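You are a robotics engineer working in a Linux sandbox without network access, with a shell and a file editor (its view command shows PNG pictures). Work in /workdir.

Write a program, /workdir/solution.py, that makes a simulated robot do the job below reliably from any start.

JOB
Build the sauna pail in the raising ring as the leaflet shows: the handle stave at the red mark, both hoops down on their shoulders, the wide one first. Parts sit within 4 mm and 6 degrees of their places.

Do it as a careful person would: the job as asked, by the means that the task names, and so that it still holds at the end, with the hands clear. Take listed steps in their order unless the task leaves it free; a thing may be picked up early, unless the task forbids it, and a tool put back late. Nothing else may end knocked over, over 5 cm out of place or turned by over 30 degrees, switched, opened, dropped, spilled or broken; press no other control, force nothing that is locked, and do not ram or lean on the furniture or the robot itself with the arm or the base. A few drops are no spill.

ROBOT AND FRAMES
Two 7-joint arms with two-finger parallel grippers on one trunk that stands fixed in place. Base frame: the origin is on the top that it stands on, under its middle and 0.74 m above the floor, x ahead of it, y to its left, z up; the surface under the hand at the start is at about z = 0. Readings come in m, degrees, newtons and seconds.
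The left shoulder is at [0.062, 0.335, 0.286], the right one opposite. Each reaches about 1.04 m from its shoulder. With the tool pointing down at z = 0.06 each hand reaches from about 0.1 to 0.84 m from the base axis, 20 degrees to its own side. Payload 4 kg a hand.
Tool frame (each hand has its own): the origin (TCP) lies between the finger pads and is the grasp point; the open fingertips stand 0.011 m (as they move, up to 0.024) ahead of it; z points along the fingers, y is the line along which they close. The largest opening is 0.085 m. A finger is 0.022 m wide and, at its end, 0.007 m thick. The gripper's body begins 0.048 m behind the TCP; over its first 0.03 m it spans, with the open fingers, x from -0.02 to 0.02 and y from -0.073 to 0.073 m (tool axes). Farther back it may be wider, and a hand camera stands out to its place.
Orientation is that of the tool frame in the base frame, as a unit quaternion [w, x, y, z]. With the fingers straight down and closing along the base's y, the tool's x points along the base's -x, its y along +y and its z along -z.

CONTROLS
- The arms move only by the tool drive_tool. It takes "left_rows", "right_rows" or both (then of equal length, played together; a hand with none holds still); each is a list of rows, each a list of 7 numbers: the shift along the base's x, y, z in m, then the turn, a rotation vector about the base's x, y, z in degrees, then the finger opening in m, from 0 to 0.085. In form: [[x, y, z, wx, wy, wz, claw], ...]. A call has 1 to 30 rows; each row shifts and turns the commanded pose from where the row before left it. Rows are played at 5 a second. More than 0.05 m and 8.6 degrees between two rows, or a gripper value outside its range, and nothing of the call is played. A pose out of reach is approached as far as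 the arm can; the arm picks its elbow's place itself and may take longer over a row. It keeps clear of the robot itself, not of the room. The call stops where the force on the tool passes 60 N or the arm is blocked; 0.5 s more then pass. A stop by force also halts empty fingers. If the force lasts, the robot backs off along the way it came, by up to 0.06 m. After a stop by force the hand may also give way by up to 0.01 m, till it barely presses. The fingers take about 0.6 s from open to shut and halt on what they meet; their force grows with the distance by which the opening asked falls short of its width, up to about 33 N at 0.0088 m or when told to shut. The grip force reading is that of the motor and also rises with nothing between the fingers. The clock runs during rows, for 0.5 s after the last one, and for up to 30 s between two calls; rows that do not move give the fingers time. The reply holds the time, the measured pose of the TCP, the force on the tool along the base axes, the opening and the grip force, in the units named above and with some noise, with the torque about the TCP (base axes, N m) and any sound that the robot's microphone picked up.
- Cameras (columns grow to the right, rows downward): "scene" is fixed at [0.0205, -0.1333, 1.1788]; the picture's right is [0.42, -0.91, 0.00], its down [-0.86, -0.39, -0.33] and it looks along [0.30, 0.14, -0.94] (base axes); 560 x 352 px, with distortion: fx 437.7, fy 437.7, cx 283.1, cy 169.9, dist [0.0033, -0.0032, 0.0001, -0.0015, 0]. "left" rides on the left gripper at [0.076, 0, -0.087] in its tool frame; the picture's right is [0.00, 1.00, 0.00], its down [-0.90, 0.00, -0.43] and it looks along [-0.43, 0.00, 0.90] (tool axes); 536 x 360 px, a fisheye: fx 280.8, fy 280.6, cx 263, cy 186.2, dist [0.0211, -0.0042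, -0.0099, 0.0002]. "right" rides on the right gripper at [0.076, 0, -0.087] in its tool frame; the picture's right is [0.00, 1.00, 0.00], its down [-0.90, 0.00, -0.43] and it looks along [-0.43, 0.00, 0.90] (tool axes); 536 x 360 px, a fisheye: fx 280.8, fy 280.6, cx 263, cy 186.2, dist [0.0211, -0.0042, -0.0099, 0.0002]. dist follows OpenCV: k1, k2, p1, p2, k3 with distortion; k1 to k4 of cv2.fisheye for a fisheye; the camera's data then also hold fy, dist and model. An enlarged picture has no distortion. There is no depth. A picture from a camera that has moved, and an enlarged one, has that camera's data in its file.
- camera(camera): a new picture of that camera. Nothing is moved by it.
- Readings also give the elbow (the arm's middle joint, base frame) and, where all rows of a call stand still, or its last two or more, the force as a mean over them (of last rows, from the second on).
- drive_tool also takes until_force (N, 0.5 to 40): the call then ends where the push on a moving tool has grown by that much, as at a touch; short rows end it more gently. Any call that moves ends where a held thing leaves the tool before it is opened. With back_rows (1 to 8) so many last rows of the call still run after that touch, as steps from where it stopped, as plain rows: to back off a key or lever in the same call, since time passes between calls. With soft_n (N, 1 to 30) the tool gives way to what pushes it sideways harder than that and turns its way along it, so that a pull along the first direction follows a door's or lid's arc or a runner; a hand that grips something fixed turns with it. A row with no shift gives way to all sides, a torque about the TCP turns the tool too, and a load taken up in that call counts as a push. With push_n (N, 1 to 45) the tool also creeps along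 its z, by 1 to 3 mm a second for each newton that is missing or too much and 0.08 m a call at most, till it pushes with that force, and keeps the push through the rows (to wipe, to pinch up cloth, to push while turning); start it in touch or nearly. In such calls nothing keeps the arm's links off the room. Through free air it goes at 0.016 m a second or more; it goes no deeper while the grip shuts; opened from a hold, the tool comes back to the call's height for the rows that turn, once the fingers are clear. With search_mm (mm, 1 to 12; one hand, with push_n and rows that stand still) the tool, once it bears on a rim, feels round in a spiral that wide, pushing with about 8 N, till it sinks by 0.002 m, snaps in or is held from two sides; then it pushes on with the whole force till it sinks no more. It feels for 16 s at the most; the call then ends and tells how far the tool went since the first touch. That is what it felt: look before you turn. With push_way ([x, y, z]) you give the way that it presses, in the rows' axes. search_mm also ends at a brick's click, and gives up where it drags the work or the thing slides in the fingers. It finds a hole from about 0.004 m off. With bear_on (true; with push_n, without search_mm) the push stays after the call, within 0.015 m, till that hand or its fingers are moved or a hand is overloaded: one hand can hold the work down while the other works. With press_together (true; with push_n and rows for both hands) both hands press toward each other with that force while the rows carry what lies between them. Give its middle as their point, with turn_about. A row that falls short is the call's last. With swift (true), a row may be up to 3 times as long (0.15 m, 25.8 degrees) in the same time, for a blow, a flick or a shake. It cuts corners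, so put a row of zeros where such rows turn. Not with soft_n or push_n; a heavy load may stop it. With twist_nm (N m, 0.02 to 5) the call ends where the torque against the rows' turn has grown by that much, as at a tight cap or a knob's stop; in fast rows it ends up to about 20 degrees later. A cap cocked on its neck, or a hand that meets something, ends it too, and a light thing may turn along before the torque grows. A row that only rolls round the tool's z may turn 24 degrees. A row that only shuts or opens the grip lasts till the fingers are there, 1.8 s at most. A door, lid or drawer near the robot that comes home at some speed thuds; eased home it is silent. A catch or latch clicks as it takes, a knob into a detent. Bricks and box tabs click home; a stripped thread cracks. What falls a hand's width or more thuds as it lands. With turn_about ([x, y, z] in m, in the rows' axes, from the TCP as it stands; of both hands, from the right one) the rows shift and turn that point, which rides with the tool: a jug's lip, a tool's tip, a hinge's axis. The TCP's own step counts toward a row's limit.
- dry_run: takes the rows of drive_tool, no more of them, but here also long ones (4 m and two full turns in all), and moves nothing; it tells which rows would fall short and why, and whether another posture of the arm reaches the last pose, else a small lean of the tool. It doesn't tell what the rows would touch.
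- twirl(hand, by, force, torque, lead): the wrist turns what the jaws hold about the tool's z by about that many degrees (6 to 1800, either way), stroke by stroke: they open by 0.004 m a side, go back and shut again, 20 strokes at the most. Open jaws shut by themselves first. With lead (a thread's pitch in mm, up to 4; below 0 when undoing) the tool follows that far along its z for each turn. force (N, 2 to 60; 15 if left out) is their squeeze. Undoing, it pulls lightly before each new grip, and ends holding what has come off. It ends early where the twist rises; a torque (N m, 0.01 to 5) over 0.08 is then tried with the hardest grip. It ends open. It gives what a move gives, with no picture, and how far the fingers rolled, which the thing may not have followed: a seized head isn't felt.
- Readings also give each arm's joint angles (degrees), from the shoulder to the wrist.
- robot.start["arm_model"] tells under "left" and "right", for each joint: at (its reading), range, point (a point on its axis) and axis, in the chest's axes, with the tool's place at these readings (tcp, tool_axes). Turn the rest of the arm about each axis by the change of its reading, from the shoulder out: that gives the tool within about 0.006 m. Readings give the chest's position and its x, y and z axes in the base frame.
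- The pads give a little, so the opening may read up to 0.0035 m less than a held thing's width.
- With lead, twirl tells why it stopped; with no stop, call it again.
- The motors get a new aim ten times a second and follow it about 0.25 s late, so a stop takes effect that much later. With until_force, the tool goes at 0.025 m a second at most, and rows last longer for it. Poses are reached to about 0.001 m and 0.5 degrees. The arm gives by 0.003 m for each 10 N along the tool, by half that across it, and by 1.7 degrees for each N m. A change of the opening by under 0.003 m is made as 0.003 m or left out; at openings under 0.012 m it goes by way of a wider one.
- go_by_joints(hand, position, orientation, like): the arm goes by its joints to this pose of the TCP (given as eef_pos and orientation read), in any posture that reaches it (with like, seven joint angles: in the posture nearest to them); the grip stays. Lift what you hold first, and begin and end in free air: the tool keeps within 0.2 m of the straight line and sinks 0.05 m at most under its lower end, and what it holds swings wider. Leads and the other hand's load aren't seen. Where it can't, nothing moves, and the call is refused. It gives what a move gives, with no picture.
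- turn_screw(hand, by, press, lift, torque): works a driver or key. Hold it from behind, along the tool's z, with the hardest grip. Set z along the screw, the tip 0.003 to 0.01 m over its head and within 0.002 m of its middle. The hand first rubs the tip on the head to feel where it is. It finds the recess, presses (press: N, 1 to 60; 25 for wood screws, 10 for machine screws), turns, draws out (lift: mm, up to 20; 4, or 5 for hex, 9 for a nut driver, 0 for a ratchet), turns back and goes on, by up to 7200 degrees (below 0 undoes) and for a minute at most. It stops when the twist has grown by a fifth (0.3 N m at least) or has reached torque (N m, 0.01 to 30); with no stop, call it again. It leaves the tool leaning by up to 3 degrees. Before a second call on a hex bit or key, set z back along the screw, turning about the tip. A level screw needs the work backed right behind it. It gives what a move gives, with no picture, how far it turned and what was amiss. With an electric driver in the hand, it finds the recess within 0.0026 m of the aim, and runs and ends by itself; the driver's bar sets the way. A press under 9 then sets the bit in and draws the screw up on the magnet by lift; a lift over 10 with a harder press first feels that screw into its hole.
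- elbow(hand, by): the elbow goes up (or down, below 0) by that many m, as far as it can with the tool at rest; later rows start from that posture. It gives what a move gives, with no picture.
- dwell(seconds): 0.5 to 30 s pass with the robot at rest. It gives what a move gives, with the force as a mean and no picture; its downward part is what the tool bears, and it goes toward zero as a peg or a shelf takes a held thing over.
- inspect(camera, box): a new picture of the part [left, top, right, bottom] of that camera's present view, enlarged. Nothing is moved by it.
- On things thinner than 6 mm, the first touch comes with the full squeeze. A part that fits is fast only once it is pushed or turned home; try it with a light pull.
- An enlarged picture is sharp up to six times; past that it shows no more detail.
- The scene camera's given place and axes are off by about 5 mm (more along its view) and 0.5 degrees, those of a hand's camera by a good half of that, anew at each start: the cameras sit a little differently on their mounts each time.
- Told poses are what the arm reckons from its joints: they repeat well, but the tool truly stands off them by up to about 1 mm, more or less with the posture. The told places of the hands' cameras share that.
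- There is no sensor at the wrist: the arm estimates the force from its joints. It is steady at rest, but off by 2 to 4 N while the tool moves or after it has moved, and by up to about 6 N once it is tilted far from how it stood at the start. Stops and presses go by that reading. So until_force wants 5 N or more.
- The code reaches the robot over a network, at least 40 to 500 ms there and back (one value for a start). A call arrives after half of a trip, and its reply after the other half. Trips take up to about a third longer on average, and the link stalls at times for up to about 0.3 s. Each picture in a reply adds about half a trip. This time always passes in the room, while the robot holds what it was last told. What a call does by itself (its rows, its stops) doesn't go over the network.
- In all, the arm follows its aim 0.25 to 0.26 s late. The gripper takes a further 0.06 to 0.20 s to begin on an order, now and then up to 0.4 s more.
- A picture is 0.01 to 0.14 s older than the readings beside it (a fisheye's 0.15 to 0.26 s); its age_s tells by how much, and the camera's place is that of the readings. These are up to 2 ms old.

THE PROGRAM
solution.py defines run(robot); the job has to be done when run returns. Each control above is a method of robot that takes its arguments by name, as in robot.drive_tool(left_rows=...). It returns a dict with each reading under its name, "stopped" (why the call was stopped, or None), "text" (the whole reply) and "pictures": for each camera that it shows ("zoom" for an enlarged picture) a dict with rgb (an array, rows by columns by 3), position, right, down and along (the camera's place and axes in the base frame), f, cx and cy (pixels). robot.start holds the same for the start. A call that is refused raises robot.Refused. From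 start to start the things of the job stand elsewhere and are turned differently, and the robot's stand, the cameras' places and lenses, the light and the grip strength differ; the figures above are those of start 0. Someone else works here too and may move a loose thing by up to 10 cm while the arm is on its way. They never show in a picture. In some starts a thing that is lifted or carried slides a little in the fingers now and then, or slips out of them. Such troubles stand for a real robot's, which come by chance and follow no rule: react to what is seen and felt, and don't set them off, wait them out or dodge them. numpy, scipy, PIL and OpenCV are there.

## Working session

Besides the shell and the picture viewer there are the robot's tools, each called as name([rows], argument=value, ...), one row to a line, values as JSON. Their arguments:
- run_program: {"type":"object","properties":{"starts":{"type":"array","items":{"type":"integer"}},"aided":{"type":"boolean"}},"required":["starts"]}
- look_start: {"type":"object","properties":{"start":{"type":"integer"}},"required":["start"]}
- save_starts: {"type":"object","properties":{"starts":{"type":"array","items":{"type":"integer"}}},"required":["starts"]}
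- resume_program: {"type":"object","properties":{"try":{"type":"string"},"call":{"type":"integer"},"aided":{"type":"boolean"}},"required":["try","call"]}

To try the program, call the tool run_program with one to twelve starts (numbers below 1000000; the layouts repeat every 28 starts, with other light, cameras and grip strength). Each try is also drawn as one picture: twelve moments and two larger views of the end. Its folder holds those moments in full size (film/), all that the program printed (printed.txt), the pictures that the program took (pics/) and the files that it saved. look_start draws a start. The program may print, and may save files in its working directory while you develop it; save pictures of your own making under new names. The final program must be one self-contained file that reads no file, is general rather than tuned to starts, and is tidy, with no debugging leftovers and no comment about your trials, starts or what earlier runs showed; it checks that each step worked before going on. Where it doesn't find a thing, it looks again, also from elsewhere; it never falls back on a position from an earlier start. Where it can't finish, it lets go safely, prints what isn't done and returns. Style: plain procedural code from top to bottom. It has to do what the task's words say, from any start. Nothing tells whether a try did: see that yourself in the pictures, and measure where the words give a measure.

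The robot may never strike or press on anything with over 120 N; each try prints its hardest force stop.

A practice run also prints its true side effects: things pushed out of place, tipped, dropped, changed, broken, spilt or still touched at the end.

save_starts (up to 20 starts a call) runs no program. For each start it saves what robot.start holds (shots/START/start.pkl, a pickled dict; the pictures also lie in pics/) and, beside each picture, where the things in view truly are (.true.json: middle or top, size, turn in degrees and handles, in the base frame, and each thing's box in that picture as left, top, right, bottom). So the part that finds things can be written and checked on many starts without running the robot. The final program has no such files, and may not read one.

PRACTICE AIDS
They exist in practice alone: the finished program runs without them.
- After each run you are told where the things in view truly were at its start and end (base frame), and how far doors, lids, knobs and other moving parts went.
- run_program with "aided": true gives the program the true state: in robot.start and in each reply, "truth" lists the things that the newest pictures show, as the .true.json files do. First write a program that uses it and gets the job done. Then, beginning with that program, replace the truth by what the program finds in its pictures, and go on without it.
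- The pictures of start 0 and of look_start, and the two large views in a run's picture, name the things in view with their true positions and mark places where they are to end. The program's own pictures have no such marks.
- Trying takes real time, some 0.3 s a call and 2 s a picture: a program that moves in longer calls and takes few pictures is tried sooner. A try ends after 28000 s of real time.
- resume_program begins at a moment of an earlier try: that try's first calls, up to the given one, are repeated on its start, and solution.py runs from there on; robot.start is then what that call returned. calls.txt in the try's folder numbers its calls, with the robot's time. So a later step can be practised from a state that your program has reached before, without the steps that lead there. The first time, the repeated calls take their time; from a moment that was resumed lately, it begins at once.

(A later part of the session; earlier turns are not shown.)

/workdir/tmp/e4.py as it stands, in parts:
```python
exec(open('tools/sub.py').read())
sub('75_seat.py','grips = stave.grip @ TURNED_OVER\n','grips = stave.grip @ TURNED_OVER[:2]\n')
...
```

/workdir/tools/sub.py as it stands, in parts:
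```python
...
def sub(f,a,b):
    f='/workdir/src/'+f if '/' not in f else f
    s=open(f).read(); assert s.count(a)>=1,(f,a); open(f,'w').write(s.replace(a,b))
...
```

```bash
cd /workdir && cat src/65_spot.py src/50_ring.py
```

```text
# ---------------------------------------------------------------- surveying the table

def tints(pics, mix, height, low, high, cell):
    """For each picture, a plan of a blend of log colours against the table's; NaN where not shown."""
    plans = []
    for pic in pics:
        plan, shown = plan_view(pic, height, low, high, cell)
        table = np.median(np.log(pic.rgb[::5, ::5] + 0.02) @ mix)
        plans.append(np.where(shown, np.log(plan + 0.02) @ np.float32(mix) - table, np.nan))
    return np.array(plans, np.float32)


def mean_plan(plans):
    return np.nansum(plans, 0) / np.maximum(np.isfinite(plans).sum(0), 1.5)


def least_plan(plans):
    return np.nan_to_num(np.fmin.reduce(plans))


def locate(zones, size, headings, low, cell, least):
    """Scores and level poses of a pattern: zones(x, y) lists plans with a weight and a mask each."""
    x, y = (np.indices([2 * int(size / cell) + 1] * 2) - int(size / cell)) * cell
    scores, poses = [], []
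    for T in turn("z", headings):
        score = sum(cv2.filter2D(plan, -1, weight * mask / mask.sum(), borderType=cv2.BORDER_CONSTANT)
                    for plan, weight, mask in zones(x * T[0, 0] + y * T[1, 0], x * T[0, 1] + y * T[1, 1]))
        peaks = (score > least) & (score == cv2.dilate(score, np.ones((9, 9))))
        scores.append(score[peaks])
        poses.append(shift(*(low + cell * np.argwhere(peaks)).T) @ T)
    return np.concatenate(scores), np.concatenate(poses)


def best_apart(scores, poses, distance):
    """The poses from the best score down, without near repeats."""
    kept, order = [], np.argsort(-scores)
    while len(order):
        kept.append(poses[order[0]])
        near = np.linalg.norm(poses[order, :2, 3] - kept[-1][:2, 3], axis=1) < distance
        order = order[~(near & (np.abs(poses[order, :3, 2] @ kept[-1][:3, 2]) > 0.9))]
    return kept


def spot_leaflet(pics, low, high):
    """Boxes round the leaflet, a white board that leans back from its foot; none if not seen."""
    plans = tints(pics, [-1, 0, 1], 0.0, low, high, 0.004).clip(0, 0.4)
    white, always_white = mean_plan(plans), least_plan(plans)

    def zones(x, y):
        board = (x > 0) & (x < 0.02) & (np.abs(y) < 0.21)
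        return [(white, 1, board), (white, -1, (x < 0) & (x > -0.05) & (np.abs(y) < 0.21)),
                (always_white, -0.3, (x > 0) & (x < 0.1) & (np.abs(np.abs(y) - 0.22) < 0.01)),
                (always_white, 0.3, (x > 0) & (x < 0.1) & (np.abs(np.abs(y) - 0.2) < 0.01))]

    feet = best_apart(*locate(zones, 0.25, np.arange(-45.0, 45.0, 1.5), low, 0.004, 0.15), 1.0)
    return [box for foot in feet[:1]
            for box in ((foot @ turn("y", 30) @ shift(0.03, 0, 0.153), np.array([0.032, 0.213, 0.155])),
                        (foot @ shift(0.14, 0, 0.1), np.array([0.06, 0.213, 0.1])))]


def rack_guesses(pics, rack, low, high, covers):
    """Rough poses of dark blocks with a row of darker slots, of this rack's size."""
    cell, length = 0.002, rack.corners[:, 1].max()
    plans = tints(pics, [0, 1, 0], RACK_TOP, low, high, cell).clip(-1.5, 0.0)
    dark, pale = least_plan(plans), -least_plan(-plans)
    x, y = np.indices(dark.shape) * cell + low[:, None, None]
    dark[inside(np.c_[x.ravel(), y.ravel(), np.full(x.size, 0.033)], covers, 0.003).reshape(x.shape)] = -0.6
    dark[np.hypot(x - S.ring[0, 3], y - S.ring[1, 3]) < RING_OUTER + 0.015] = 0.0

    def zones(x, y):
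        body = (np.abs(x) < 0.032) & (np.abs(y) < length)
        slot = body & (np.abs(x) < 0.0225) & (np.abs((y + length + 0.004) % 0.046 - 0.023) < 0.007)
        return [(pale, 0.5, (np.abs(x) < 0.038) & (np.abs(y) < length + 0.012) & ~body), (dark, -1, slot),
                (dark.clip(-1.5, -0.6) - dark.clip(-0.6, 0), 1, body & ~slot)]

    return best_apart(*locate(zones, 0.155, np.arange(-90.0, 90.0, 4.0), low, cell, -0.1), 0.03)


def rack_places(rack):
    """The poses of staves that stand upright in the rack's slots."""
    along = 0.046 * (np.arange(rack.slots) - (rack.slots - 1) / 2)
    return rack.pose @ shift(0, along, RACK_FLOOR + HALF_LENGTH) @ turn("z", 90)


def hoop_guesses(red, hoop, low, cell):
    """Rough poses of a hoop in a block of cells: circles through two red cells that meet many more."""
    radius, corner = hoop.corners[:, 0].max() - 0.001, np.r_[low, 0]
    spots = np.argwhere(red > 0.7) * cell + corner
    if not len(spots):
        return []
    a, b = spots[S.random.integers(len(spots), size=(2, 300000))]
    half = np.linalg.norm(a - b, axis=1) / 2
    some = np.flatnonzero((half > 0.5 * radius) & (half < radius))[:5000]
    chords = facing((b - a)[some], [0.01, 0.02, 1], (a + b)[some] / 2)
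    rolls = turn("z", np.arange(0.0, 360.0, 15.0))[:, None]
    poses = (chords @ rolls @ shift(np.sqrt(radius**2 - half[some]**2)) @ turn("x", 90)).reshape(-1, 4, 4)
    poses = poses[poses[:, 2, 2] > -0.05]
    points = placed(poses, circle(radius, 0, 30))
    scores = ndimage.map_coordinates(red, (points - corner).T / cell, order=0).mean(0)
    scores += 0.1 * (points[..., 2].max(1) < 0.025)
    return best_apart(scores[scores > 0.4], poses[scores > 0.4], 0.02)


def lying_guesses(pics, low, high):
    """Rough poses of pale boards of a stave's size that lie, lean or stand on edge within these bounds."""
    cell, rise, border = 0.003, 0.008, 24
    low, high = low - border * cell, high + border * cell
    slopes, pale = [], []
    for height in 0.01 + rise * np.arange(14):
        plans = tints(pics, [0, 0, 1], height, low, high, cell)
        slope = np.stack(np.gradient(ndimage.gaussian_filter(plans, (0, 0.7, 0.7)), axis=(1, 2)), -1)
        slopes.append(mean_plan(slope / np.sqrt((slope**2).sum(-1, keepdims=True) + 0.08**2)))
        pale.append(mean_plan(plans))
    slopes, pale = np.array(slopes, np.float32).reshape(-1, 2), np.array(pale, np.float32)
    likely = ndimage.uniform_filter(pale[:7], (1, 5, 5)).max(0) > 0.05
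    cells = np.argwhere(likely[border:-border, border:-border]) + border
    strides = np.array([pale.shape[2], 1, pale[0].size])
    along = np.outer(np.linspace(-1, 1, 7), [0, 0, 0.048])

    def spots(points):
        steps = np.round((points - [0, 0, 0.01]) / [cell, cell, rise]).astype(int)
        return (steps @ strides)[:, None] + cells @ strides[:2]

    broad, narrow = (0.0195, shift(0.004)), (0.006, shift(0.016) @ turn("z", 90))
    lies = [(0.01, 0, 0), (0.02, 0, 0), (0.035, 0, 0), (0.022, 0, 40), (0.019, 10, 0), (0.035, 10, 0), (0.028, 19, 0),
            (0.043, 20, 0), (0.036, 28, 0), (0.043, 37, 0), (0.05, 50, 0), (0.057, 64, 0)]
    scores, poses = [], []
    for height, pitch, roll, half_width, middle in [lie + broad for lie in lies] + [(0.035, 0, 0) + narrow]:
        across = np.outer([-1, 0, 1], [0, 0.55 * half_width, 0])
        sides = [(along + [0, half_width * s, 0], (0, s, 0)) for s in (1, -1)]
        sides += [(across + [0, 0, 0.057 * s], (0, 0, s)) for s in (1, -1)]
        headings = turn("z", np.arange(0, 360 if pitch or roll else 180, 7.5))
        for T in shift(z=height) @ headings @ turn("y", 90 - pitch) @ turn("z", roll):
            falls = [-slopes[spots(placed(T, points))].mean(0) @ unit(T[:2, :3] @ out) for points, out in sides]
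            paleness = np.minimum(pale.ravel()[spots(placed(T, along))], 0.3).mean(0)
            score = np.array([0.25, 0.25, 0.15, 0.15]) @ falls + 0.2 * np.minimum(*falls[:2]) + paleness - 0.3
            scores.append(score[score > 0.35])
            poses.append(shift(*(low + cell * cells[score > 0.35]).T) @ T @ middle)
    return best_apart(np.concatenate(scores), np.concatenate(poses), 0.025)


def standing_guesses(pics, low, high):
    """Rough poses of staves whose pale tops show within these bounds, the best outlined first."""
    plans = tints(pics, [0, 0, 1], 0.119, low, high, 0.002)
    top = least_plan(plans).clip(-0.2, 0.5) * (np.isfinite(plans).sum(0) > 1)

    def zones(x, y):
        return [(top, 1, (np.abs(x) < 0.003) & (np.abs(y) < 0.015)),
                (top, -0.9, (np.abs(np.abs(x) - 0.0095) < 0.0025) & (np.abs(y) < 0.02))]

    def outlined(guess):
        faces = guess @ TURNED_OVER[:2] @ turn("y", -LEAN)
        return max(align(pics, S.plain, T, (0.006, 0.004, 0.002))[1] for T in faces)

    tops = best_apart(*locate(zones, 0.025, np.arange(0.0, 180.0, 15.0), low, 0.002, 0.17), 0.02)
    return sorted((T @ shift(z=0.119 - HALF_LENGTH) for T in tops), key=outlined, reverse=True)


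def inside(points, boxes, margin=0.0):
    """Which points lie within the boxes."""
    return box_gap(np.c_[points, np.zeros(len(points))][:, None], boxes) < margin


def likely_poses(pics, shape, guess, hiders):
    """Poses near a guess in which a stave may be: any way round, standing, on edge or lying flat."""
    guesses = guess @ TURNED_OVER
    x, z, position = guesses[:, :3, 0], guesses[:, :3, 2], guesses[:, :3, 3]
    if abs(guess[2, 2]) > 0.9:
        return np.vstack([guesses[:1], facing(z * [0, 0, 1], x, position) @ turn("y", -LEAN)])
    if abs(guess[2, 1]) > 0.9:
        on_edge = facing(z, x * [1, 1, 0], position)
        return on_edge @ turn("z", SECTOR / 2 * on_edge[:, 2, 1])
    if guess[2, 3] > 0.02:
        return guesses
    flat = facing(z * [1, 1, 0], x * [0, 0, 1], position * [1, 1, 0] + [0, 0, 0.007])
    return np.array([fit(pics, shape, flat, hiders, 0.0015, 0, FLAT)[0], *guesses])


def identify(pics, guess, hiders, finest):
    """The stave, plain or with the handle and any way round, that best fits the pictures near a guess."""
    hiders = hiders + boxes_of(S.racks.values())
    guesses = likely_poses(pics, S.plain, guess, hiders)
    on_its_head = guesses[:, 2, 2] < -0.9
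    T, share = fit(pics, S.plain, guesses[~on_its_head], hiders, finest)
    stave = SimpleNamespace(shape=S.plain, pose=T, share=share)
    if on_its_head.any() and finest <= 0.001:
        T, share = fit(pics, S.plain, guesses[on_its_head], hiders, finest)
        if share > 1.15 * stave.share:
            stave = SimpleNamespace(shape=S.plain, pose=T, share=share)
    if next_slot() == 0:
        T, share = fit(pics, S.handle, likely_poses(pics, S.handle, stave.pose, hiders), hiders, finest)
        if share > 0.85 * stave.share and align(pics, S.handle.neck, T, (0.002, 0.0015), hiders, SNUG)[1] > 0.29:
            stave = SimpleNamespace(shape=S.handle, pose=T, share=share)
    lowest = placed(stave.pose, stave.shape.corners)[:, 2].min()
    if lowest < (0.0 if stave.pose[2, 2] > 0.9 else 0.005):
        stave.pose = shift(z=min(-lowest, 0.004)) @ stave.pose
    return stave


def measure(pics, stave, hiders):
    """The stave as close pictures show it; a lying one that fits poorly is sought along its length and afresh."""
    seen = identify(pics, stave.pose, hiders, 0.001)
    if seen.share > 0.6 or abs(seen.pose[2, 2]) > 0.9:
        return seen
    slid, _ = fit(pics, seen.shape, seen.pose @ shift(z=np.arange(-0.048, 0.05, 0.008)), hiders, tries=0)
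    fresh = [guess for guess in lying_guesses(pics, stave.pose[:2, 3] - 0.04, stave.pose[:2, 3] + 0.04)
             if inside(spine(guess), hiders, 0.002).mean() < 0.4]
    return max([seen] + [identify(pics, guess, hiders, 0.001) for guess in [slid] + fresh[:2]],
               key=lambda one: one.share)


def spine(T):
    """Points along the middle of a stave."""
    return placed(T, np.outer(np.linspace(-1, 1, 9), [0, 0, 0.045]))


def lies_over(upper, lower):
    lifted = moved_balls(shift(z=np.arange(0.008, 0.06, 0.008)) @ lower.pose, lower.shape.balls - [0, 0, 0, 0.003])
    return box_gap(lifted, boxes_of([upper])).min() < 0


def confirm(pics, guesses, finest, misses):
    """Notes the staves that show at the guesses, until so many guesses have failed.

    One that would lie over another has to show nearly as well as that does."""
    for guess in guesses:
        taken = not_staves() + railings() + boxes_of(S.loose)
        if misses and inside(spine(guess), taken, 0.002).mean() < 0.4:
            stave = identify(pics, guess, taken, finest)
            lowest = placed(stave.pose, stave.shape.corners)[:, 2].min()
            needed = max([0.4] + [other.share - 0.25 for other in S.loose if lies_over(stave, other)])
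            if stave.share > needed and -0.006 < lowest < 0.05 and inside(spine(stave.pose), taken).mean() < 0.3:
                S.loose.append(stave)
            else:
                misses -= 1


def spot_staves(pics, low, high, finest):
    """Notes the staves that show within the bounds and were not known."""
    confirm(pics, standing_guesses(pics, low, high), finest, 4)
    confirm(pics, lying_guesses(pics, low, high), finest, 4 + 3 * min(S.stalls, 4))


def spot_rack(hand, slots, pics, low, high):
    """Notes the rack on this hand's side, unless it has shown more clearly before."""
    shape, covers = rack_shape(slots), boxes_of(S.loose)
    for guess in rack_guesses(pics, shape, low, high, covers)[:1]:
        angle, across = combinations(np.arange(-12, 13, 3), np.arange(-0.018, 0.019, 0.006))
        T, share = fit(pics, shape, guess @ turn("z", angle) @ shift(across), covers, 0.0015, 2, LEVEL)
        if hand not in S.racks or share > S.racks[hand].share:
            S.racks[hand] = SimpleNamespace(shape=shape, slots=slots, pose=T, share=share)


def spot_hoops(pics, low, high):
    """Finds the hoops that are not yet round the pail; a ring that suits both goes to the better fit."""
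    cell, covers, found = 0.004, boxes_of(S.loose + S.seated) + S.leaflet, []
    red = np.stack([mean_plan(np.clip(5 * tints(pics, [1, -1, 0], height, low, high, cell) - 0.5, 0, 1))
                    for height in np.arange(0, 0.24, cell)], -1)
    x, y = np.indices(red.shape[:2]) * cell + (low - S.ring[:2, 3])[:, None, None]
    red[np.hypot(x, y) < RING_OUTER, :int(0.07 / cell)] = 0.0
    for hoop in S.hoops[S.hoops_on:]:
        hoop.pose = None
        for guess in hoop_guesses(red, hoop.shape, low, cell)[:8]:
            T, share = align(pics, hoop.shape, guess, (0.005, 0.003, 0.002), covers)
            lowest = placed(T, hoop.shape.corners)[:, 2].min()
            off_axis = np.linalg.norm(T[:2, 3] - S.ring[:2, 3])
            round_pail = off_axis < 0.03 and T[2, 2] > 0.94 and lowest < PAIL_TOP - 0.01
            if -0.014 < lowest < (PAIL_TOP + 0.02 if off_axis < 0.13 else RING_TOP) and not round_pail:
                flat = T[2, 2] > 0.995 and lowest < 0.005
                found.append((share + 0.1 * flat, shift(z=max(0, -lowest)) @ T, hoop))
    taken = []
    for merit, T, hoop in sorted(found, key=lambda result: -result[0]):
        if merit > 0.26 and hoop.pose is None and all(apart(T, other)[0] > 0.05 for other in taken):
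            hoop.pose = T
            taken.append(T)


def survey():
    """Looks over each half of the table from three sides and notes what lies on it."""
    pics, centre = {}, S.ring[:2, 3]
    for hand in HANDS:
        park(OTHER[hand])
        middle, first = placed(S.ring, [0, 0.3 * SIDE[hand], 0]), 50 * S.surveys
        views = [look(hand, middle, upward([[22], [12]], side + np.array([0, -25, 25])), 0.62,
                      0.46 if S.stalls % 3 == 2 else 0.36, np.arange(6) / 2)
                 for side in (first, first + 120, first + 240)]
        pics[hand] = [pic for pic in views if pic]
        if not pics[hand]:
            raise Setback(f"the {hand} camera gets no view of the table")
    everything = pics["left"] + pics["right"]
    S.surveys += 1
    if S.surveys == 1 and calibrate(S.ring_pics + everything) > 0.0007:
        raise Setback("the cameras do not agree on where the ring is")
    S.leaflet = spot_leaflet(everything, centre - [0, 0.45], centre + [0.45, 0.45]) or S.leaflet
    for hand, slots, right_end, left_end in (("left", 6, -0.03, 0.62), ("right", 5, -0.76, 0.03)):
        low, high = centre + [-0.36, right_end], centre + [0.43, left_end]
        spot_staves(pics[hand], low, high, 0.002)
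        if hand not in S.racks or S.racks[hand].share < 0.3:
            spot_rack(hand, slots, pics[hand], low, high)
        if hand in S.racks:
            confirm(pics[hand], rack_places(S.racks[hand]), 0.002, slots)
    S.loose = sorted(S.loose, key=lambda stave: (stave.shape is S.plain, -stave.share))[:STAVES - len(S.seated)]
    spot_hoops(everything, centre + [-0.36, -0.8], centre + [0.45, 0.63])


def close_views(hand, points, face, hiders):
    """Two pictures of the points from directions well apart, clear of hiders and not along the face."""
    target, directions = points.mean(0), upward([[12], [22], [32], [42]], np.arange(0.0, 360.0, 30.0))
    costs = np.array([4 * behind(target + 0.34 * way, points, hiders).mean() for way in directions])
    costs += np.repeat([0.2, 0, 0.3, 0.7], 12) + 5 * np.maximum(0, 0.5 - np.abs(directions @ face))
    pics = []
    for _ in range(4):
        pic = look(hand, target, directions, 0.34, 0.14, costs)
        if pic is None:
            break
        if in_view(pic, points).mean() > 0.6:
            pics.append(pic)
        if len(pics) == 2:
            return pics
        costs += near_to(directions, pic.eye[:3, 3] - target)
    raise Setback(f"the {hand} camera gets no clear view of {np.round(target, 2)}")


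def study(hand, stave):
    """Measures a stave and its neighbours from close by; returns the pictures."""
    park(OTHER[hand])
    points = placed(stave.pose, stave.shape.balls[:, :3])
    middle, others = points.mean(0), [other for other in S.loose if other is not stave]
    pics = close_views(hand, points, stave.pose[:3, 0], not_staves() + boxes_of(others))
    for one in [stave] + [other for other in others if np.linalg.norm(other.pose[:3, 3] - middle) < 0.12]:
        hiders = not_staves() + boxes_of([other for other in S.loose if other is not one])
        seen = measure(pics, one, hiders)
        if seen.share > 0.35:
            vars(one).update(vars(seen))
        elif one is stave:
            raise Setback("a stave is not where it was seen")
    S.loose = [stave] + [other for other in others if inside(spine(other.pose), boxes_of([stave])).mean() < 0.5]
    spot_staves(pics, middle[:2] - 0.09, middle[:2] + 0.09, 0.001)
    return pics


# ---------------------------------------------------------------- the raising ring

def ring_edges():
    """The bottom's rim, the groove's outer rim, the screws and the red mark, which lies along x."""
    grey = np.ones(3) / 3
    parts = [polygon_edges(circle(0.0634 / np.cos(np.pi / STAVES), 0.031, STAVES, SECTOR / 2), 0.004, grey),
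             polygon_edges(circle(0.077, 0.031, 60), 0.01, -grey),
             polygon_edges(np.array([(0.0805, 0, 0.0323), (0.0984, -0.013, 0.0323), (0.0984, 0.013, 0.0323)]),
                           0.003, [0.7, -0.7, 0])]
    parts += [polygon_edges(circle(0.0037, 0, 10) + screw, 0.01, [0, 0.5, 0.5])
              for screw in circle(0.091, RING_TOP, 3, 60)]
    return np.vstack(parts)


def spot_ring(pic):
    """The ring's rough pose: a pale disc within a dark groove, with a red mark beside it."""
    low, cell = np.array([0.0, -0.6]), 0.002
    plan, shown = plan_view(pic, RING_TOP, low, [0.7, 0.6], cell)
    radius = np.hypot(*np.mgrid[-50:51, -50:51]) * cell
    zones = [(radius > a) & (radius < b) for a, b in ((0.045, 0.06), (0.066, 0.075), (0.081, 0.098))]
    blue = np.log(plan[..., 2] + 0.05)
    disc, groove, rim = (cv2.filter2D(blue, -1, zone / zone.sum()) for zone in zones)
    covered = cv2.filter2D(shown.astype(np.float32), -1, zones[2] / zones[2].sum()) > 0.9
    score = np.minimum(disc - rim, 2 * (rim - groove)) * covered
    centre = low + cell * np.array(np.unravel_index(score.argmax(), score.shape))
    colours = sample(pic.rgb, project(pic, circle(0.092, RING_TOP, 360) + np.r_[centre, 0])) + 0.05
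    red = ndimage.uniform_filter1d(np.log(colours[:, 0] / colours[:, 1]), 9, mode="wrap")
    if score.max() < 0.3 or red.max() - np.median(red) < 0.25:
        return None
    return shift(*centre) @ turn("z", float(red.argmax()))


def ring_matches(pic, hiders=()):
    """Points on the ring and their edges in a picture, sought by shifting the ring till they agree."""
    edges, ring = ring_edges(), S.ring
    edges = edges[~behind(pic.eye[:3, 3], placed(ring, edges[:, 0]), hiders)]
    for reach in (0.008, 0.005, 0.003, 0.002, 0.0015):
        points, spin = placed(ring, edges[:, 0]), ring[:3, :3].T
        found = find_edges(pic, points, edges[:, 1] @ spin, edges[:, 2] @ spin, edges[:, 3], reach)
        weights = np.clip(found[2] / 0.08, 0, 1)

        def misfits(v):
            errors = misfit(pic, placed(ring @ shift(*v[:3]) @ turn("z", 600 * v[3]), edges[:, 0]), found)
            return np.r_[softened(errors * weights, reach / 3), v / 10]

        step = least_squares(misfits, np.zeros(4), x_scale=0.001, max_nfev=8).x
        ring = ring @ shift(*step[:3]) @ turn("z", 600 * step[3])
    return edges[:, 0], found, weights


def calibrate(pics):
    """Fits the ring's pose, the joints' zeros and the cameras' mounts to pictures of the ring.

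    Returns how far the edges lie off in the end, as the median for the worse camera."""
    rough, matches = S.ring, [ring_matches(pic) for pic in pics]
    spread = np.r_[0.01, 0.01, 0.1, np.tile([0.002, 0.002, 0.004] + [0.004] * 3 + [0.12] * 7, 2)]

    def misfits(values):
        S.ring = shift(values[0], values[1]) @ rough @ turn("z", np.degrees(values[2]))
        for hand, part in zip(HANDS, values[3:].reshape(2, -1)):
            S.mount_error[hand], S.zeros[hand] = nudge(part[:6]), part[6:]
        for pic in pics:
            pic.eye = true_eye(pic)
        return [misfit(pic, placed(S.ring, points), found) * weights
                for pic, (points, found, weights) in zip(pics, matches)]

    values = np.zeros(len(spread))
    for scale in (0.003, 0.0005):
        values = least_squares(lambda v: np.r_[softened(np.concatenate(misfits(v)), scale), 0.0015 * v / spread],
                               values, x_scale=spread, max_nfev=10).x
    errors = misfits(values)
    note(S.reply)
    return max(np.median([abs(e) for pic, some in zip(pics, errors) if pic.hand == hand for e in some if e])
               for hand in HANDS)


def softened(errors, scale):
    """Errors whose squares grow but slowly beyond the scale."""
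    return np.sign(errors) * scale * np.sqrt(np.log1p((errors / scale)**2))


def find_ring():
    """Finds the ring, and with its help how the hand cameras truly sit."""
    for hand, x, y in (("right", 0.28, -0.02), ("left", 0.28, 0.15), ("right", 0.33, -0.2), ("left", 0.4, 0.0)):
        park(OTHER[hand])
        pic = look(hand, np.array([x, y, 0.0]), upward([0, 15, 15, 15, 15], [0, 0, 90, 180, 270]), 0.56, 0.36)
        S.ring = None if pic is None else spot_ring(pic)
        if S.ring is not None:
            break
    else:
        raise Setback("the raising ring is not to be seen")
    pics, centre = [], placed(S.ring, [0, 0, RING_TOP])
    for hand in (hand, OTHER[hand]):
        park(OTHER[hand])
        for tilt, side, distance, roll in ((5, 0, 0.4, 0), (25, 90 * SIDE[hand], 0.46, 3), (25, 180, 0.46, 6),
                                           (20, 0, 0.44, 9), (20, 0, 0.33, 4)):
            poses = viewpoints(hand, centre, upward([[tilt], [tilt / 2]], [side, side - 40, side + 40]), distance)
            costs = np.arange(6)[:, None] * 0.3 + 0.8 * np.abs((np.arange(12) - roll + 6) % 12 - 6)
            best = choose(hand, poses.reshape(-1, 1, 4, 4), costs.ravel(), carried_balls(hand), obstacles(),
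                          standing_arm(OTHER[hand]))
            if best is not None:
                travel(hand, best[1][0])
                pics.append(snap(hand, centre, 0.115))
    if calibrate(pics) > 0.0007:
        raise Setback("the raising ring does not look as it should")
    S.ring_pics = pics
```

```bash
cd /workdir && cat src/10_arms.py src/20_collide.py src/40_pictures.py
```

```text
# ---------------------------------------------------------------- the arms' kinematics

def arm_model(hand):
    """The arm's joints and tool as they stand with all readings at zero."""
    told = S.robot.start["arm_model"][hand]
    points = np.array(told["point"] + [told["tcp"]]) + S.robot.start["chest position"]
    axes = np.array(told["axis"] + told["tool_axes"])
    for j, angle in enumerate(np.radians(told["at"])):
        back = Rotation.from_rotvec(-angle * unit(axes[j]))
        points[j + 1:] = back.apply(points[j + 1:] - points[j]) + points[j]
        axes[j + 1:] = back.apply(axes[j + 1:])
    axes = np.round(axes)
    return SimpleNamespace(points=points[:7], axes=axes[:7], signs=axes[:7].sum(1),
                           tool=pose(axes[7:].T, points[7]), limits=np.array(told["range"]))


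def links(hand, joints):
    """For postures (n, 7): how each link is displaced from the zero posture (n, 7, 4, 4)."""
    arm = S.arms[hand]
    frames, T = [], np.eye(4)
    for j in range(7):
        step = turn("zy"[j % 2], arm.signs[j] * joints[:, j])
        step[:, :3, 3] = arm.points[j] - step[:, :3, :3] @ arm.points[j]
        T = T @ step
        frames.append(T)
    return np.stack(frames, 1)


def tool_poses(hand, joints):
    return links(hand, joints)[:, 6] @ S.arms[hand].tool


def joint_room(hand, joints):
    """Degrees from the nearest joint limit."""
    limits = S.arms[hand].limits
    return np.minimum(joints - limits[:, 0], limits[:, 1] - joints).min(-1)


def settle(hand, joints, goals):
    """The postures nearest to these that reach the goals, and whether they do."""
    arm = S.arms[hand]
    for _ in range(7):
        frames = links(hand, joints)
        tool = frames[:, 6] @ arm.tool
        error = difference(tool, goals) * [1, 1, 1, 0.3, 0.3, 0.3]
        axes = (frames[..., :3, :3] @ arm.axes[..., None])[..., 0]
        points = (frames[..., :3, :3] @ arm.points[..., None])[..., 0] + frames[..., :3, 3]
        rates = np.concatenate([np.cross(axes, tool[:, None, :3, 3] - points), 0.3 * axes], -1)
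        normal = np.swapaxes(rates, 1, 2) @ rates + 1e-4 * np.eye(6)
        step = (rates @ np.linalg.solve(normal, error[..., None]))[..., 0]
        joints = joints + np.clip(np.degrees(step), -20, 20)
    return joints, np.linalg.norm(error, axis=1) < 0.0005


def euler_pair(R):
    """Both z-y-z angle sets of rotations, in degrees, along a new last but one axis."""
    first = np.degrees(np.stack([np.arctan2(R[..., 1, 2], R[..., 0, 2]),
                                 np.arccos(np.clip(R[..., 2, 2], -1, 1)),
                                 np.arctan2(R[..., 2, 1], -R[..., 2, 0])], -1))
    second = (first * [1, -1, 1] + [360, 180, 360]) % 360 - 180
    return np.stack([first, second], -2)


def postures(hand, goals):
    """Rough postures for tool poses (n, 4, 4): the goal's index, the joints and a strain."""
    arm = S.arms[hand]
    shoulder = np.r_[arm.points[0, :2], arm.points[1, 2]]
    upper, fore = arm.points[3, 2] - arm.points[1, 2], arm.points[5, 2] - arm.points[3, 2]
    line = goals[:, :3, 3] - (arm.tool[2, 3] - arm.points[5, 2]) * goals[:, :3, 2] - shoulder
    span = np.linalg.norm(line, axis=1)
    bend = np.degrees(np.arccos(np.clip((span**2 - upper**2 - fore**2) / (2 * upper * fore), -1, 1)))
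    index = np.flatnonzero((bend > 14) & (bend < arm.limits[3, 1] - 2))
    swivel = np.arange(-180.0, 180.0, 15.0)
    index, swivel = np.repeat(index, len(swivel)), np.tile(swivel, len(index))
    lift = np.degrees(np.arccos((upper**2 + span[index]**2 - fore**2) / (2 * upper * span[index])))
    upper_arm = facing(line[index], [0, 0, -1], [0, 0, 0]) @ turn("z", swivel) @ turn("y", -lift)
    keep = upper_arm[:, 2, 2] > -0.1
    index, upper_arm = index[keep], upper_arm[keep]
    wrist = inverse(upper_arm @ turn("y", bend[index])) @ goals[index] @ inverse(arm.tool)
    joints = np.zeros((len(index), 2, 2, 7))
    joints[..., :3] = euler_pair(upper_arm)[:, :, None]
    joints[..., 3] = bend[index, None, None]
    joints[..., 4:] = euler_pair(wrist)[:, None]
    joints, index = joints.reshape(-1, 7) * arm.signs, np.repeat(index, 4)
    room = joint_room(hand, joints)
    strain = (1.5 * (1 - np.repeat(upper_arm[:, 2, 2], 4)) + np.maximum(0, 22 - room) / 12
              + np.maximum(0, 15 - np.abs(joints[:, 5])) / 15 + 0.4 * (joints[:, 1] < 0))
    return index[room > 2], joints[room > 2], strain[room > 2]


def effort(start, joints):
    return np.linalg.norm((joints - start) * [1.3, 1.3, 1, 1, 0.7, 0.7, 0.5], axis=-1) / 150


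# ---------------------------------------------------------------- clearances
# The robot is a set of balls (x, y, z, radius), the room a set of boxes (pose, half sizes).

FOOT_BALLS = 7


def finger_reach(opening):
    """How far the fingertips stand ahead of the TCP."""
    return 0.024 - 0.0572 + np.sqrt(0.0572**2 - (opening / 2 - 0.0056)**2)


def hand_balls(opening):
    """The gripper with its camera, in the tool frame."""
    y, tip = opening / 2, finger_reach(opening)
    finger = [(x, y + 0.0035, tip - back, 0.0036) for x in (-0.0075, 0, 0.0075) for back in (0.0036, 0.01)]
    finger += [(x, y + 0.007, tip - back, 0.007) for x in (-0.0045, 0.0045) for back in (0.014, 0.024, 0.034)]
    finger += [(0, y + 0.022, tip - 0.052, 0.014), (0, y / 2 + 0.043, tip / 2 - 0.066, 0.015),
               (0, 0.056, -0.083, 0.016), (0, y / 2 + 0.014, tip / 2 - 0.072, 0.02),
               (0, 0.03, -0.095, 0.022), (0.06, 0.025, -0.166, 0.029)]
    body = [(0, 0, -0.115, 0.04), (0, 0, -0.15, 0.042), (-0.04, 0, -0.099, 0.021),
            (-0.04, 0, -0.119, 0.021), (0.083, 0, -0.103, 0.025), (0.053, 0, -0.113, 0.013)]
    return np.vstack([finger, np.array(finger) * [1, -1, 1, 1], body])


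def arm_balls(hand, frames):
    """The arm from its foot to its wrist (n, 24, 4); the first FOOT_BALLS stay where they are."""
    arm = S.arms[hand]
    height = arm.points[:, 2]
    parts = [(0, z, 0.05) for z in (0.03, 0.07, 0.11, 0.15, 0.19, 0.23)] + [(1, height[1], 0.062)]
    parts += [(1, height[1] + z, 0.052) for z in (0.07, 0.13, 0.19)]
    parts += [(2, height[1] + z, 0.052) for z in (0.25, 0.305, 0.36)] + [(2, height[3], 0.062)]
    parts += [(3, height[3] + z, 0.05) for z in (0.06, 0.11, 0.16)]
    parts += [(4, height[3] + z, 0.044) for z in (0.21, 0.26)] + [(4, height[5], 0.052)]
    parts += [(5, height[5] + z, 0.043) for z in (0.04, 0.075, 0.105, 0.135)]
    link, z, radius = np.array(parts).T
    points = np.c_[np.tile(arm.points[0, :2], (len(z), 1)), z, np.ones(len(z))]
    centres = (frames[:, link.astype(int)] @ points[..., None])[..., 0]
    centres[..., 3] = radius
    return centres


def mast_balls():
    up = np.arange(0.03, 1.0, 0.04)
    rod = np.c_[-0.2 * np.maximum(up - 0.11, 0), 0 * up, up, np.where(up < 0.12, 0.05, 0.03)]
    return np.vstack([rod, [(0.06, 0, 0.11, 0.035), (-0.13, 0, 0.92, 0.1)]])


def moved_balls(T, balls):
    centres = placed(T, balls[:, :3])
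    return np.concatenate([centres, np.broadcast_to(balls[:, 3:], centres.shape[:-1] + (1,))], -1)


def box_gap(balls, boxes):
    """The least distance of each set of balls (n, m, 4) from the boxes."""
    gap = np.full(len(balls), 1.0)
    centres = balls[..., :3].reshape(-1, 3)
    low, high = centres.min(0) - 0.11, centres.max(0) + 0.11
    for T, half in boxes:
        extent = np.abs(T[:3, :3]) @ half
        if np.all(T[:3, 3] + extent > low) and np.all(T[:3, 3] - extent < high):
            out = np.abs((centres - T[:3, 3]) @ T[:3, :3]) - half
            deepest = np.maximum(np.maximum(out[:, 0], out[:, 1]), out[:, 2])
            np.maximum(out, 0, out=out)
            distance = np.sqrt(np.einsum("ij,ij->i", out, out)) + np.minimum(deepest, 0)
            gap = np.minimum(gap, (distance.reshape(len(balls), -1) - balls[..., 3]).min(1))
    return gap


def table_gap(balls):
    return (balls[..., 2] - balls[..., 3]).min(-1)


def ball_gap(a, b):
    """The least distance between sets of balls (n, m, 4) and (n or none, k, 4)."""
    squared = ((a[..., :3]**2).sum(-1)[..., None] + (b[..., :3]**2).sum(-1)[..., None, :]
               - 2 * a[..., :3] @ np.swapaxes(b[..., :3], -1, -2))
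    return (np.sqrt(np.maximum(squared, 0)) - a[..., 3:] - b[..., None, :, 3]).min((-1, -2))


def whole_arm(hand, joints, tool_balls):
    """Balls of the arm and of the tool for postures (n, 7)."""
    frames = links(hand, joints)
    return arm_balls(hand, frames), moved_balls(frames[:, 6] @ S.arms[hand].tool, tool_balls)


def arm_at(hand, joints, tool_balls):
    """Balls of an arm and its tool in one posture, with a margin for the other arm to keep."""
    balls = np.concatenate(whole_arm(hand, joints[None], tool_balls), 1)[0]
    balls[:, 3] += np.where(np.arange(len(balls)) < FOOT_BALLS, -0.006, 0.01)
    return balls


def standing_arm(hand):
    return arm_at(hand, S.joints[hand], carried_balls(hand))


def arm_gap(hand, joints, tool_balls, boxes, other, tool_margin=0.0):
    """Clearance of postures from the boxes, the table, the mast, the arm itself and other balls.

    The tool counts as tool_margin farther from the boxes and the table than it is."""
    arm, tool = whole_arm(hand, joints, tool_balls)
    above_foot = arm[:, FOOT_BALLS:]
    moving = np.concatenate([above_foot, tool], 1)
    return np.min([box_gap(above_foot, boxes), table_gap(above_foot),
                   box_gap(tool, boxes) + tool_margin, table_gap(tool) + tool_margin,
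                   ball_gap(moving, np.vstack([mast_balls(), other])),
                   ball_gap(moving[:, 12:], arm[:, :FOOT_BALLS + 4])], 0)


def is_hoop(part):
    return any(part is hoop for hoop in S.hoops)


def carried_balls(hand):
    """The gripper and what it holds, in the tool frame, with room for a hoop to droop."""
    balls, part = hand_balls(S.width[hand]), S.held[hand]
    if part is None:
        return balls
    droops = [0, 0.02, 0.04] if is_hoop(part) else [0]
    return np.vstack([balls, *moved_balls(part.grip @ shift(z=-np.array(droops)), part.shape.balls)])


def railings():
    """The railings, their post and the next bench, which bound the work place round the ring."""
    return [(S.ring @ shift(x, y), np.array(half)) for x, y, half in (
        (0, 0.8, (1, 0.195, RAIL_TOP)), (0.63, 0, (0.2, 1, RAIL_TOP)), (0.57, 0.72, (0.12, 0.12, 2)),
        (0, -0.97, (1, 0.2, RAIL_TOP)))]


def obstacles():
    """What an arm must pass over on its way: a layer as high as a stave, and all that is higher."""
    if not S.leaflet:
        return [(shift(0.5), np.array([1.0, 1.5, RAIL_TOP - 0.01]))]
    handle = [stave for stave in S.loose + S.seated if stave.shape is S.handle]
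    return [(shift(0.5), np.array([1.0, 1.5, PAIL_TOP]))] + railings() + S.leaflet + boxes_of(handle)


def feet():
    """Boxes round the feet of the arms and of the mast."""
    spots = [arm.points[0, :2] for arm in S.arms.values()] + [(0.005, 0.0)]
    return [(shift(x, y, 0.1), np.array([0.046, 0.046, 0.1])) for x, y in spots]


def not_staves():
    """Boxes in which no loose stave can be: the leaflet, the pail and the robot's feet."""
    return S.leaflet + boxes_of(S.seated) + feet()


def clutter(*ignored):
    """Boxes of all that is on and round the table, but for the ignored parts."""
    ring = [(S.ring @ turn("z", angle), np.array([RING_OUTER - 0.001, 0.021, RING_TOP]))
            for angle in np.arange(0, 180, 22.5)]
    parts = [part for part in S.loose + S.seated + S.hoops + list(S.racks.values())
             if part.pose is not None and not any(part is one for one in (*ignored, *S.held.values()))]
    return ring + railings() + S.leaflet + feet() + boxes_of(parts)


# ---------------------------------------------------------------- pictures

def camera_pose(raw):
    return facing(raw["along"], raw["right"], raw["position"])


def project(pic, points):
    """Pixel columns and rows of points in the base frame."""
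    seen = (points - pic.eye[:3, 3]) @ pic.eye[:3, :3]
    return seen[..., :2] / np.maximum(seen[..., 2:], 1e-3) * pic.f + pic.centre


def sample(image, pixels):
    """The image's values at pixels (..., 2), zero outside of it."""
    flat = pixels.reshape(-1, 2).astype(np.float32)
    padded = np.vstack([flat, np.zeros((-len(flat) % 512, 2), np.float32)]).reshape(-1, 512, 2)
    values = cv2.remap(image, padded, None, cv2.INTER_LINEAR).reshape((-1,) + image.shape[2:])
    return values[:len(flat)].reshape(pixels.shape[:-1] + image.shape[2:])


def in_view(pic, points):
    """Whether points lie inside of the picture and are not behind the robot."""
    pixels = np.clip(project(pic, points), 0, np.array(pic.robot.shape[::-1]) - 1).astype(int)
    return pic.robot[pixels[..., 1], pixels[..., 0]] > np.linalg.norm(points - pic.eye[:3, 3], axis=-1)


def true_eye(pic):
    return zero_shift(pic.hand, pic.readings) @ pic.told @ S.mount_error[pic.hand]


def develop(hand, raw, readings, balls):
    """A picture with its camera, its colours levelled, and how far off the robot is in each pixel."""
    rgb = cv2.GaussianBlur(raw["rgb"].astype(np.float32), (0, 0), 0.8)
    pic = SimpleNamespace(hand=hand, told=camera_pose(raw), readings=readings, f=raw["f"],
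                          centre=np.array([raw["cx"], raw["cy"]]), rgb=rgb / np.percentile(rgb, 80),
                          robot=np.full(rgb.shape[:2], 9.0, np.float32))
    pic.eye = true_eye(pic)
    seen = placed(inverse(pic.eye), balls[:, :3])
    for k in np.argsort(-np.linalg.norm(seen, axis=1)):
        radius, distance = 1.1 * balls[k, 3] + 0.001, np.linalg.norm(seen[k])
        if seen[k, 2] > 1.2 * radius:
            angles = np.arange(0.0, 360.0, 30.0)
            rim = placed(facing(seen[k], [1, 0, 0], seen[k]) @ turn("z", angles), [1.03 * radius, 0, 0])
            outline = project(pic, placed(pic.eye, rim))
            cv2.fillConvexPoly(pic.robot, np.clip(outline, -9000, 9000).astype(np.int32), float(distance))
    pic.robot[:4] = pic.robot[-4:] = pic.robot[:, :4] = pic.robot[:, -4:] = 0.0
    return pic


def snap(hand, target, radius):
    """An enlarged picture of what lies within a radius of the target."""
    whole = S.robot.start["pictures"][hand]
    seen = placed(inverse(S.tool[hand] @ S.mount[hand]), target)
    off_axis = np.arctan2(np.linalg.norm(seen[:2]), seen[2])
    middle = np.array([whole["cx"], whole["cy"]]) + whole["f"] * off_axis * unit(seen[:2])
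    size = np.array(whole["rgb"].shape[1::-1])
    half = min(whole["f"] * np.arctan(radius / np.linalg.norm(seen)), size[1] / 2)
    middle = np.clip(middle, half, size - half)
    time.sleep(0.3)
    reply = S.robot.inspect(camera=hand, box=np.r_[middle - half, middle + half].astype(int).tolist())
    balls = [mast_balls()]
    for side in HANDS:
        balls += [part[0] for part in whole_arm(side, S.joints[side][None], hand_balls(S.width[side]))]
    return develop(hand, reply["pictures"]["zoom"], S.joints[hand] - S.zeros[hand], np.vstack(balls))


def viewpoints(hand, target, directions, distance):
    """Tool poses (n, 12, 4, 4) that show the target clear of the fingers, from each direction."""
    directions = unit(directions)
    eyes = facing(-directions, [1, 0.01, 0], target + directions * np.reshape(distance, (-1, 1)))
    return eyes[:, None] @ turn("z", np.arange(0.0, 360.0, 30.0)) @ turn("x", -8) @ inverse(S.mount[hand])


def upward(tilt, side):
    """Directions that lean from the vertical by tilt towards a side, in degrees."""
    tilt, side = np.broadcast_arrays(tilt, side)
    return (turn("z", side.ravel()) @ turn("y", tilt.ravel()))[:, :3, 2]


def near_to(directions, way):
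    """A cost for directions within 35 degrees of this way."""
    return np.maximum(0, 35 - np.degrees(np.arccos(np.minimum(1, directions @ unit(way))))) / 5


def look(hand, target, directions, distance, radius, costs=0.0):
    """Moves a camera to see the target from the cheapest of the directions; None if it cannot.

    The other arm is left room to go down."""
    poses = viewpoints(hand, target, directions, distance)
    costs = np.ravel(costs) + np.zeros(len(poses))
    other = standing_arm(OTHER[hand])
    other = np.vstack([other + [0, 0, 0, 0.015]] + [other[FOOT_BALLS + 8:] + [0, 0, -z, 0.015] for z in (0.07, 0.14)])
    for _ in range(3):
        best = choose(hand, poses.reshape(-1, 1, 4, 4), np.repeat(costs, poses.shape[1]), carried_balls(hand),
                      obstacles(), other, -0.01)
        if best is None:
            break
        try:
            travel(hand, best[1][0])
            return snap(hand, target, radius)
        except NoWay:
            costs = costs + near_to(directions, directions[best[0] // poses.shape[1]])
    return None


def plan_view(pic, height, low, high, cell):
    """The picture as laid onto a level plane (x by y by colour), and where it shows that plane."""
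    x, y = np.meshgrid(np.arange(low[0], high[0], cell), np.arange(low[1], high[1], cell), indexing="ij")
    points = np.stack([x, y, np.full_like(x, height)], -1)
    return sample(pic.rgb, project(pic, points)), in_view(pic, points)


def find_edges(pic, points, tangents, outward, mix, reach):
    """Seeks, across each point's edge and within reach of it, the steepest fall in colour.

    Where a point's mix of colour channels is all zero, any change of colour counts.
    Returns the pixels found, the edges' normals in the picture and the edges' strengths."""
    pixels = project(pic, points)
    along = unit(project(pic, points + 1e-4 * tangents) - pixels)
    normal = along[:, ::-1] * [1, -1]
    normal *= np.where(((project(pic, points + 1e-4 * outward) - pixels) * normal).sum(1) < 0, -1, 1)[:, None]
    span = max(1.5, reach * pic.f / np.linalg.norm(points.mean(0) - pic.eye[:3, 3]))
    steps = np.arange(-np.ceil(span) - 1.5, np.ceil(span) + 1.6, 0.5)
    line = pixels[:, None] + steps[:, None] * normal[:, None]
    colours = sum(sample(pic.rgb, line + k * along[:, None]) for k in (-1.5, 0, 1.5)) / 3
    fall, steps = colours[:, :-4] - colours[:, 4:], steps[2:-2]
    strength = np.where(mix.any(1)[:, None], (fall * mix[:, None]).sum(-1), np.sqrt((fall**2).mean(-1)))
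    peak = (strength[:, 1:-1] >= strength[:, :-2]) & (strength[:, 1:-1] > strength[:, 2:])
    merit = peak * np.sqrt(np.maximum(strength[:, 1:-1], 0)) * np.exp(-0.5 * (steps[1:-1] / span)**2)
    rows, k = np.arange(len(points)), merit.argmax(1) + 1
    before, at, after = strength[rows, k - 1], strength[rows, k], strength[rows, k + 1]
    offset = steps[k] + 0.25 * np.clip((after - before) / np.maximum(2 * at - before - after, 1e-6), -1, 1)
    return pixels + offset[:, None] * normal, normal, at * (merit.max(1) > 0) * in_view(pic, points)


def misfit(pic, points, found):
    """How far, in metres, the points lie off the edges that were found for them."""
    pixels, normal, _ = found
    distance = np.linalg.norm(points - pic.eye[:3, 3], axis=-1)
    return ((project(pic, points) - pixels) * normal).sum(-1) * distance / pic.f


def behind(eye, points, boxes):
    """Whether boxes hide the points from the eye."""
    hidden = np.zeros(len(points), bool)
    for T, half in boxes:
        origin = (eye - T[:3, 3]) @ T[:3, :3]
        ray = (points - eye) @ T[:3, :3] + 1e-12
        enter, leave = (-np.sign(ray) * half - origin) / ray, (np.sign(ray) * half - origin) / ray
        hidden |= (enter.max(1) < np.minimum(leave.min(1), 0.995)) & (leave.min(1) > 0)
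    return hidden


def polygon_edges(corners, spacing, mix):
    """Points, tangents, outward directions and colour mix along a level anticlockwise polygon."""
    rows = []
    for a, b in zip(corners, np.roll(corners, -1, 0)):
        count = int(np.linalg.norm(b - a) / spacing) + 1
        tangent = unit(b - a)
        rows += [[a + (b - a) * (k + 0.5) / count, tangent, np.cross(tangent, [0, 0, 1]), mix]
                 for k in range(count)]
    return np.array(rows, float)


def circle(radius, z, count, start=0.0):
    return placed(turn("z", start + np.arange(count) * 360.0 / count), [radius, 0, z])
```

```bash
cd /workdir && python3 - <<'EOF'
exec(open('tools/sub.py').read())
sub('40_pictures.py','    time.sleep(0.3)\n',"    time.sleep(0.3)         # a hand camera's picture lags behind the readings\n")
EOF
tools/mk.sh dev && rm -rf tmp/src_024 && cp -r src tmp/src_024
```

```text
2336 lines
```

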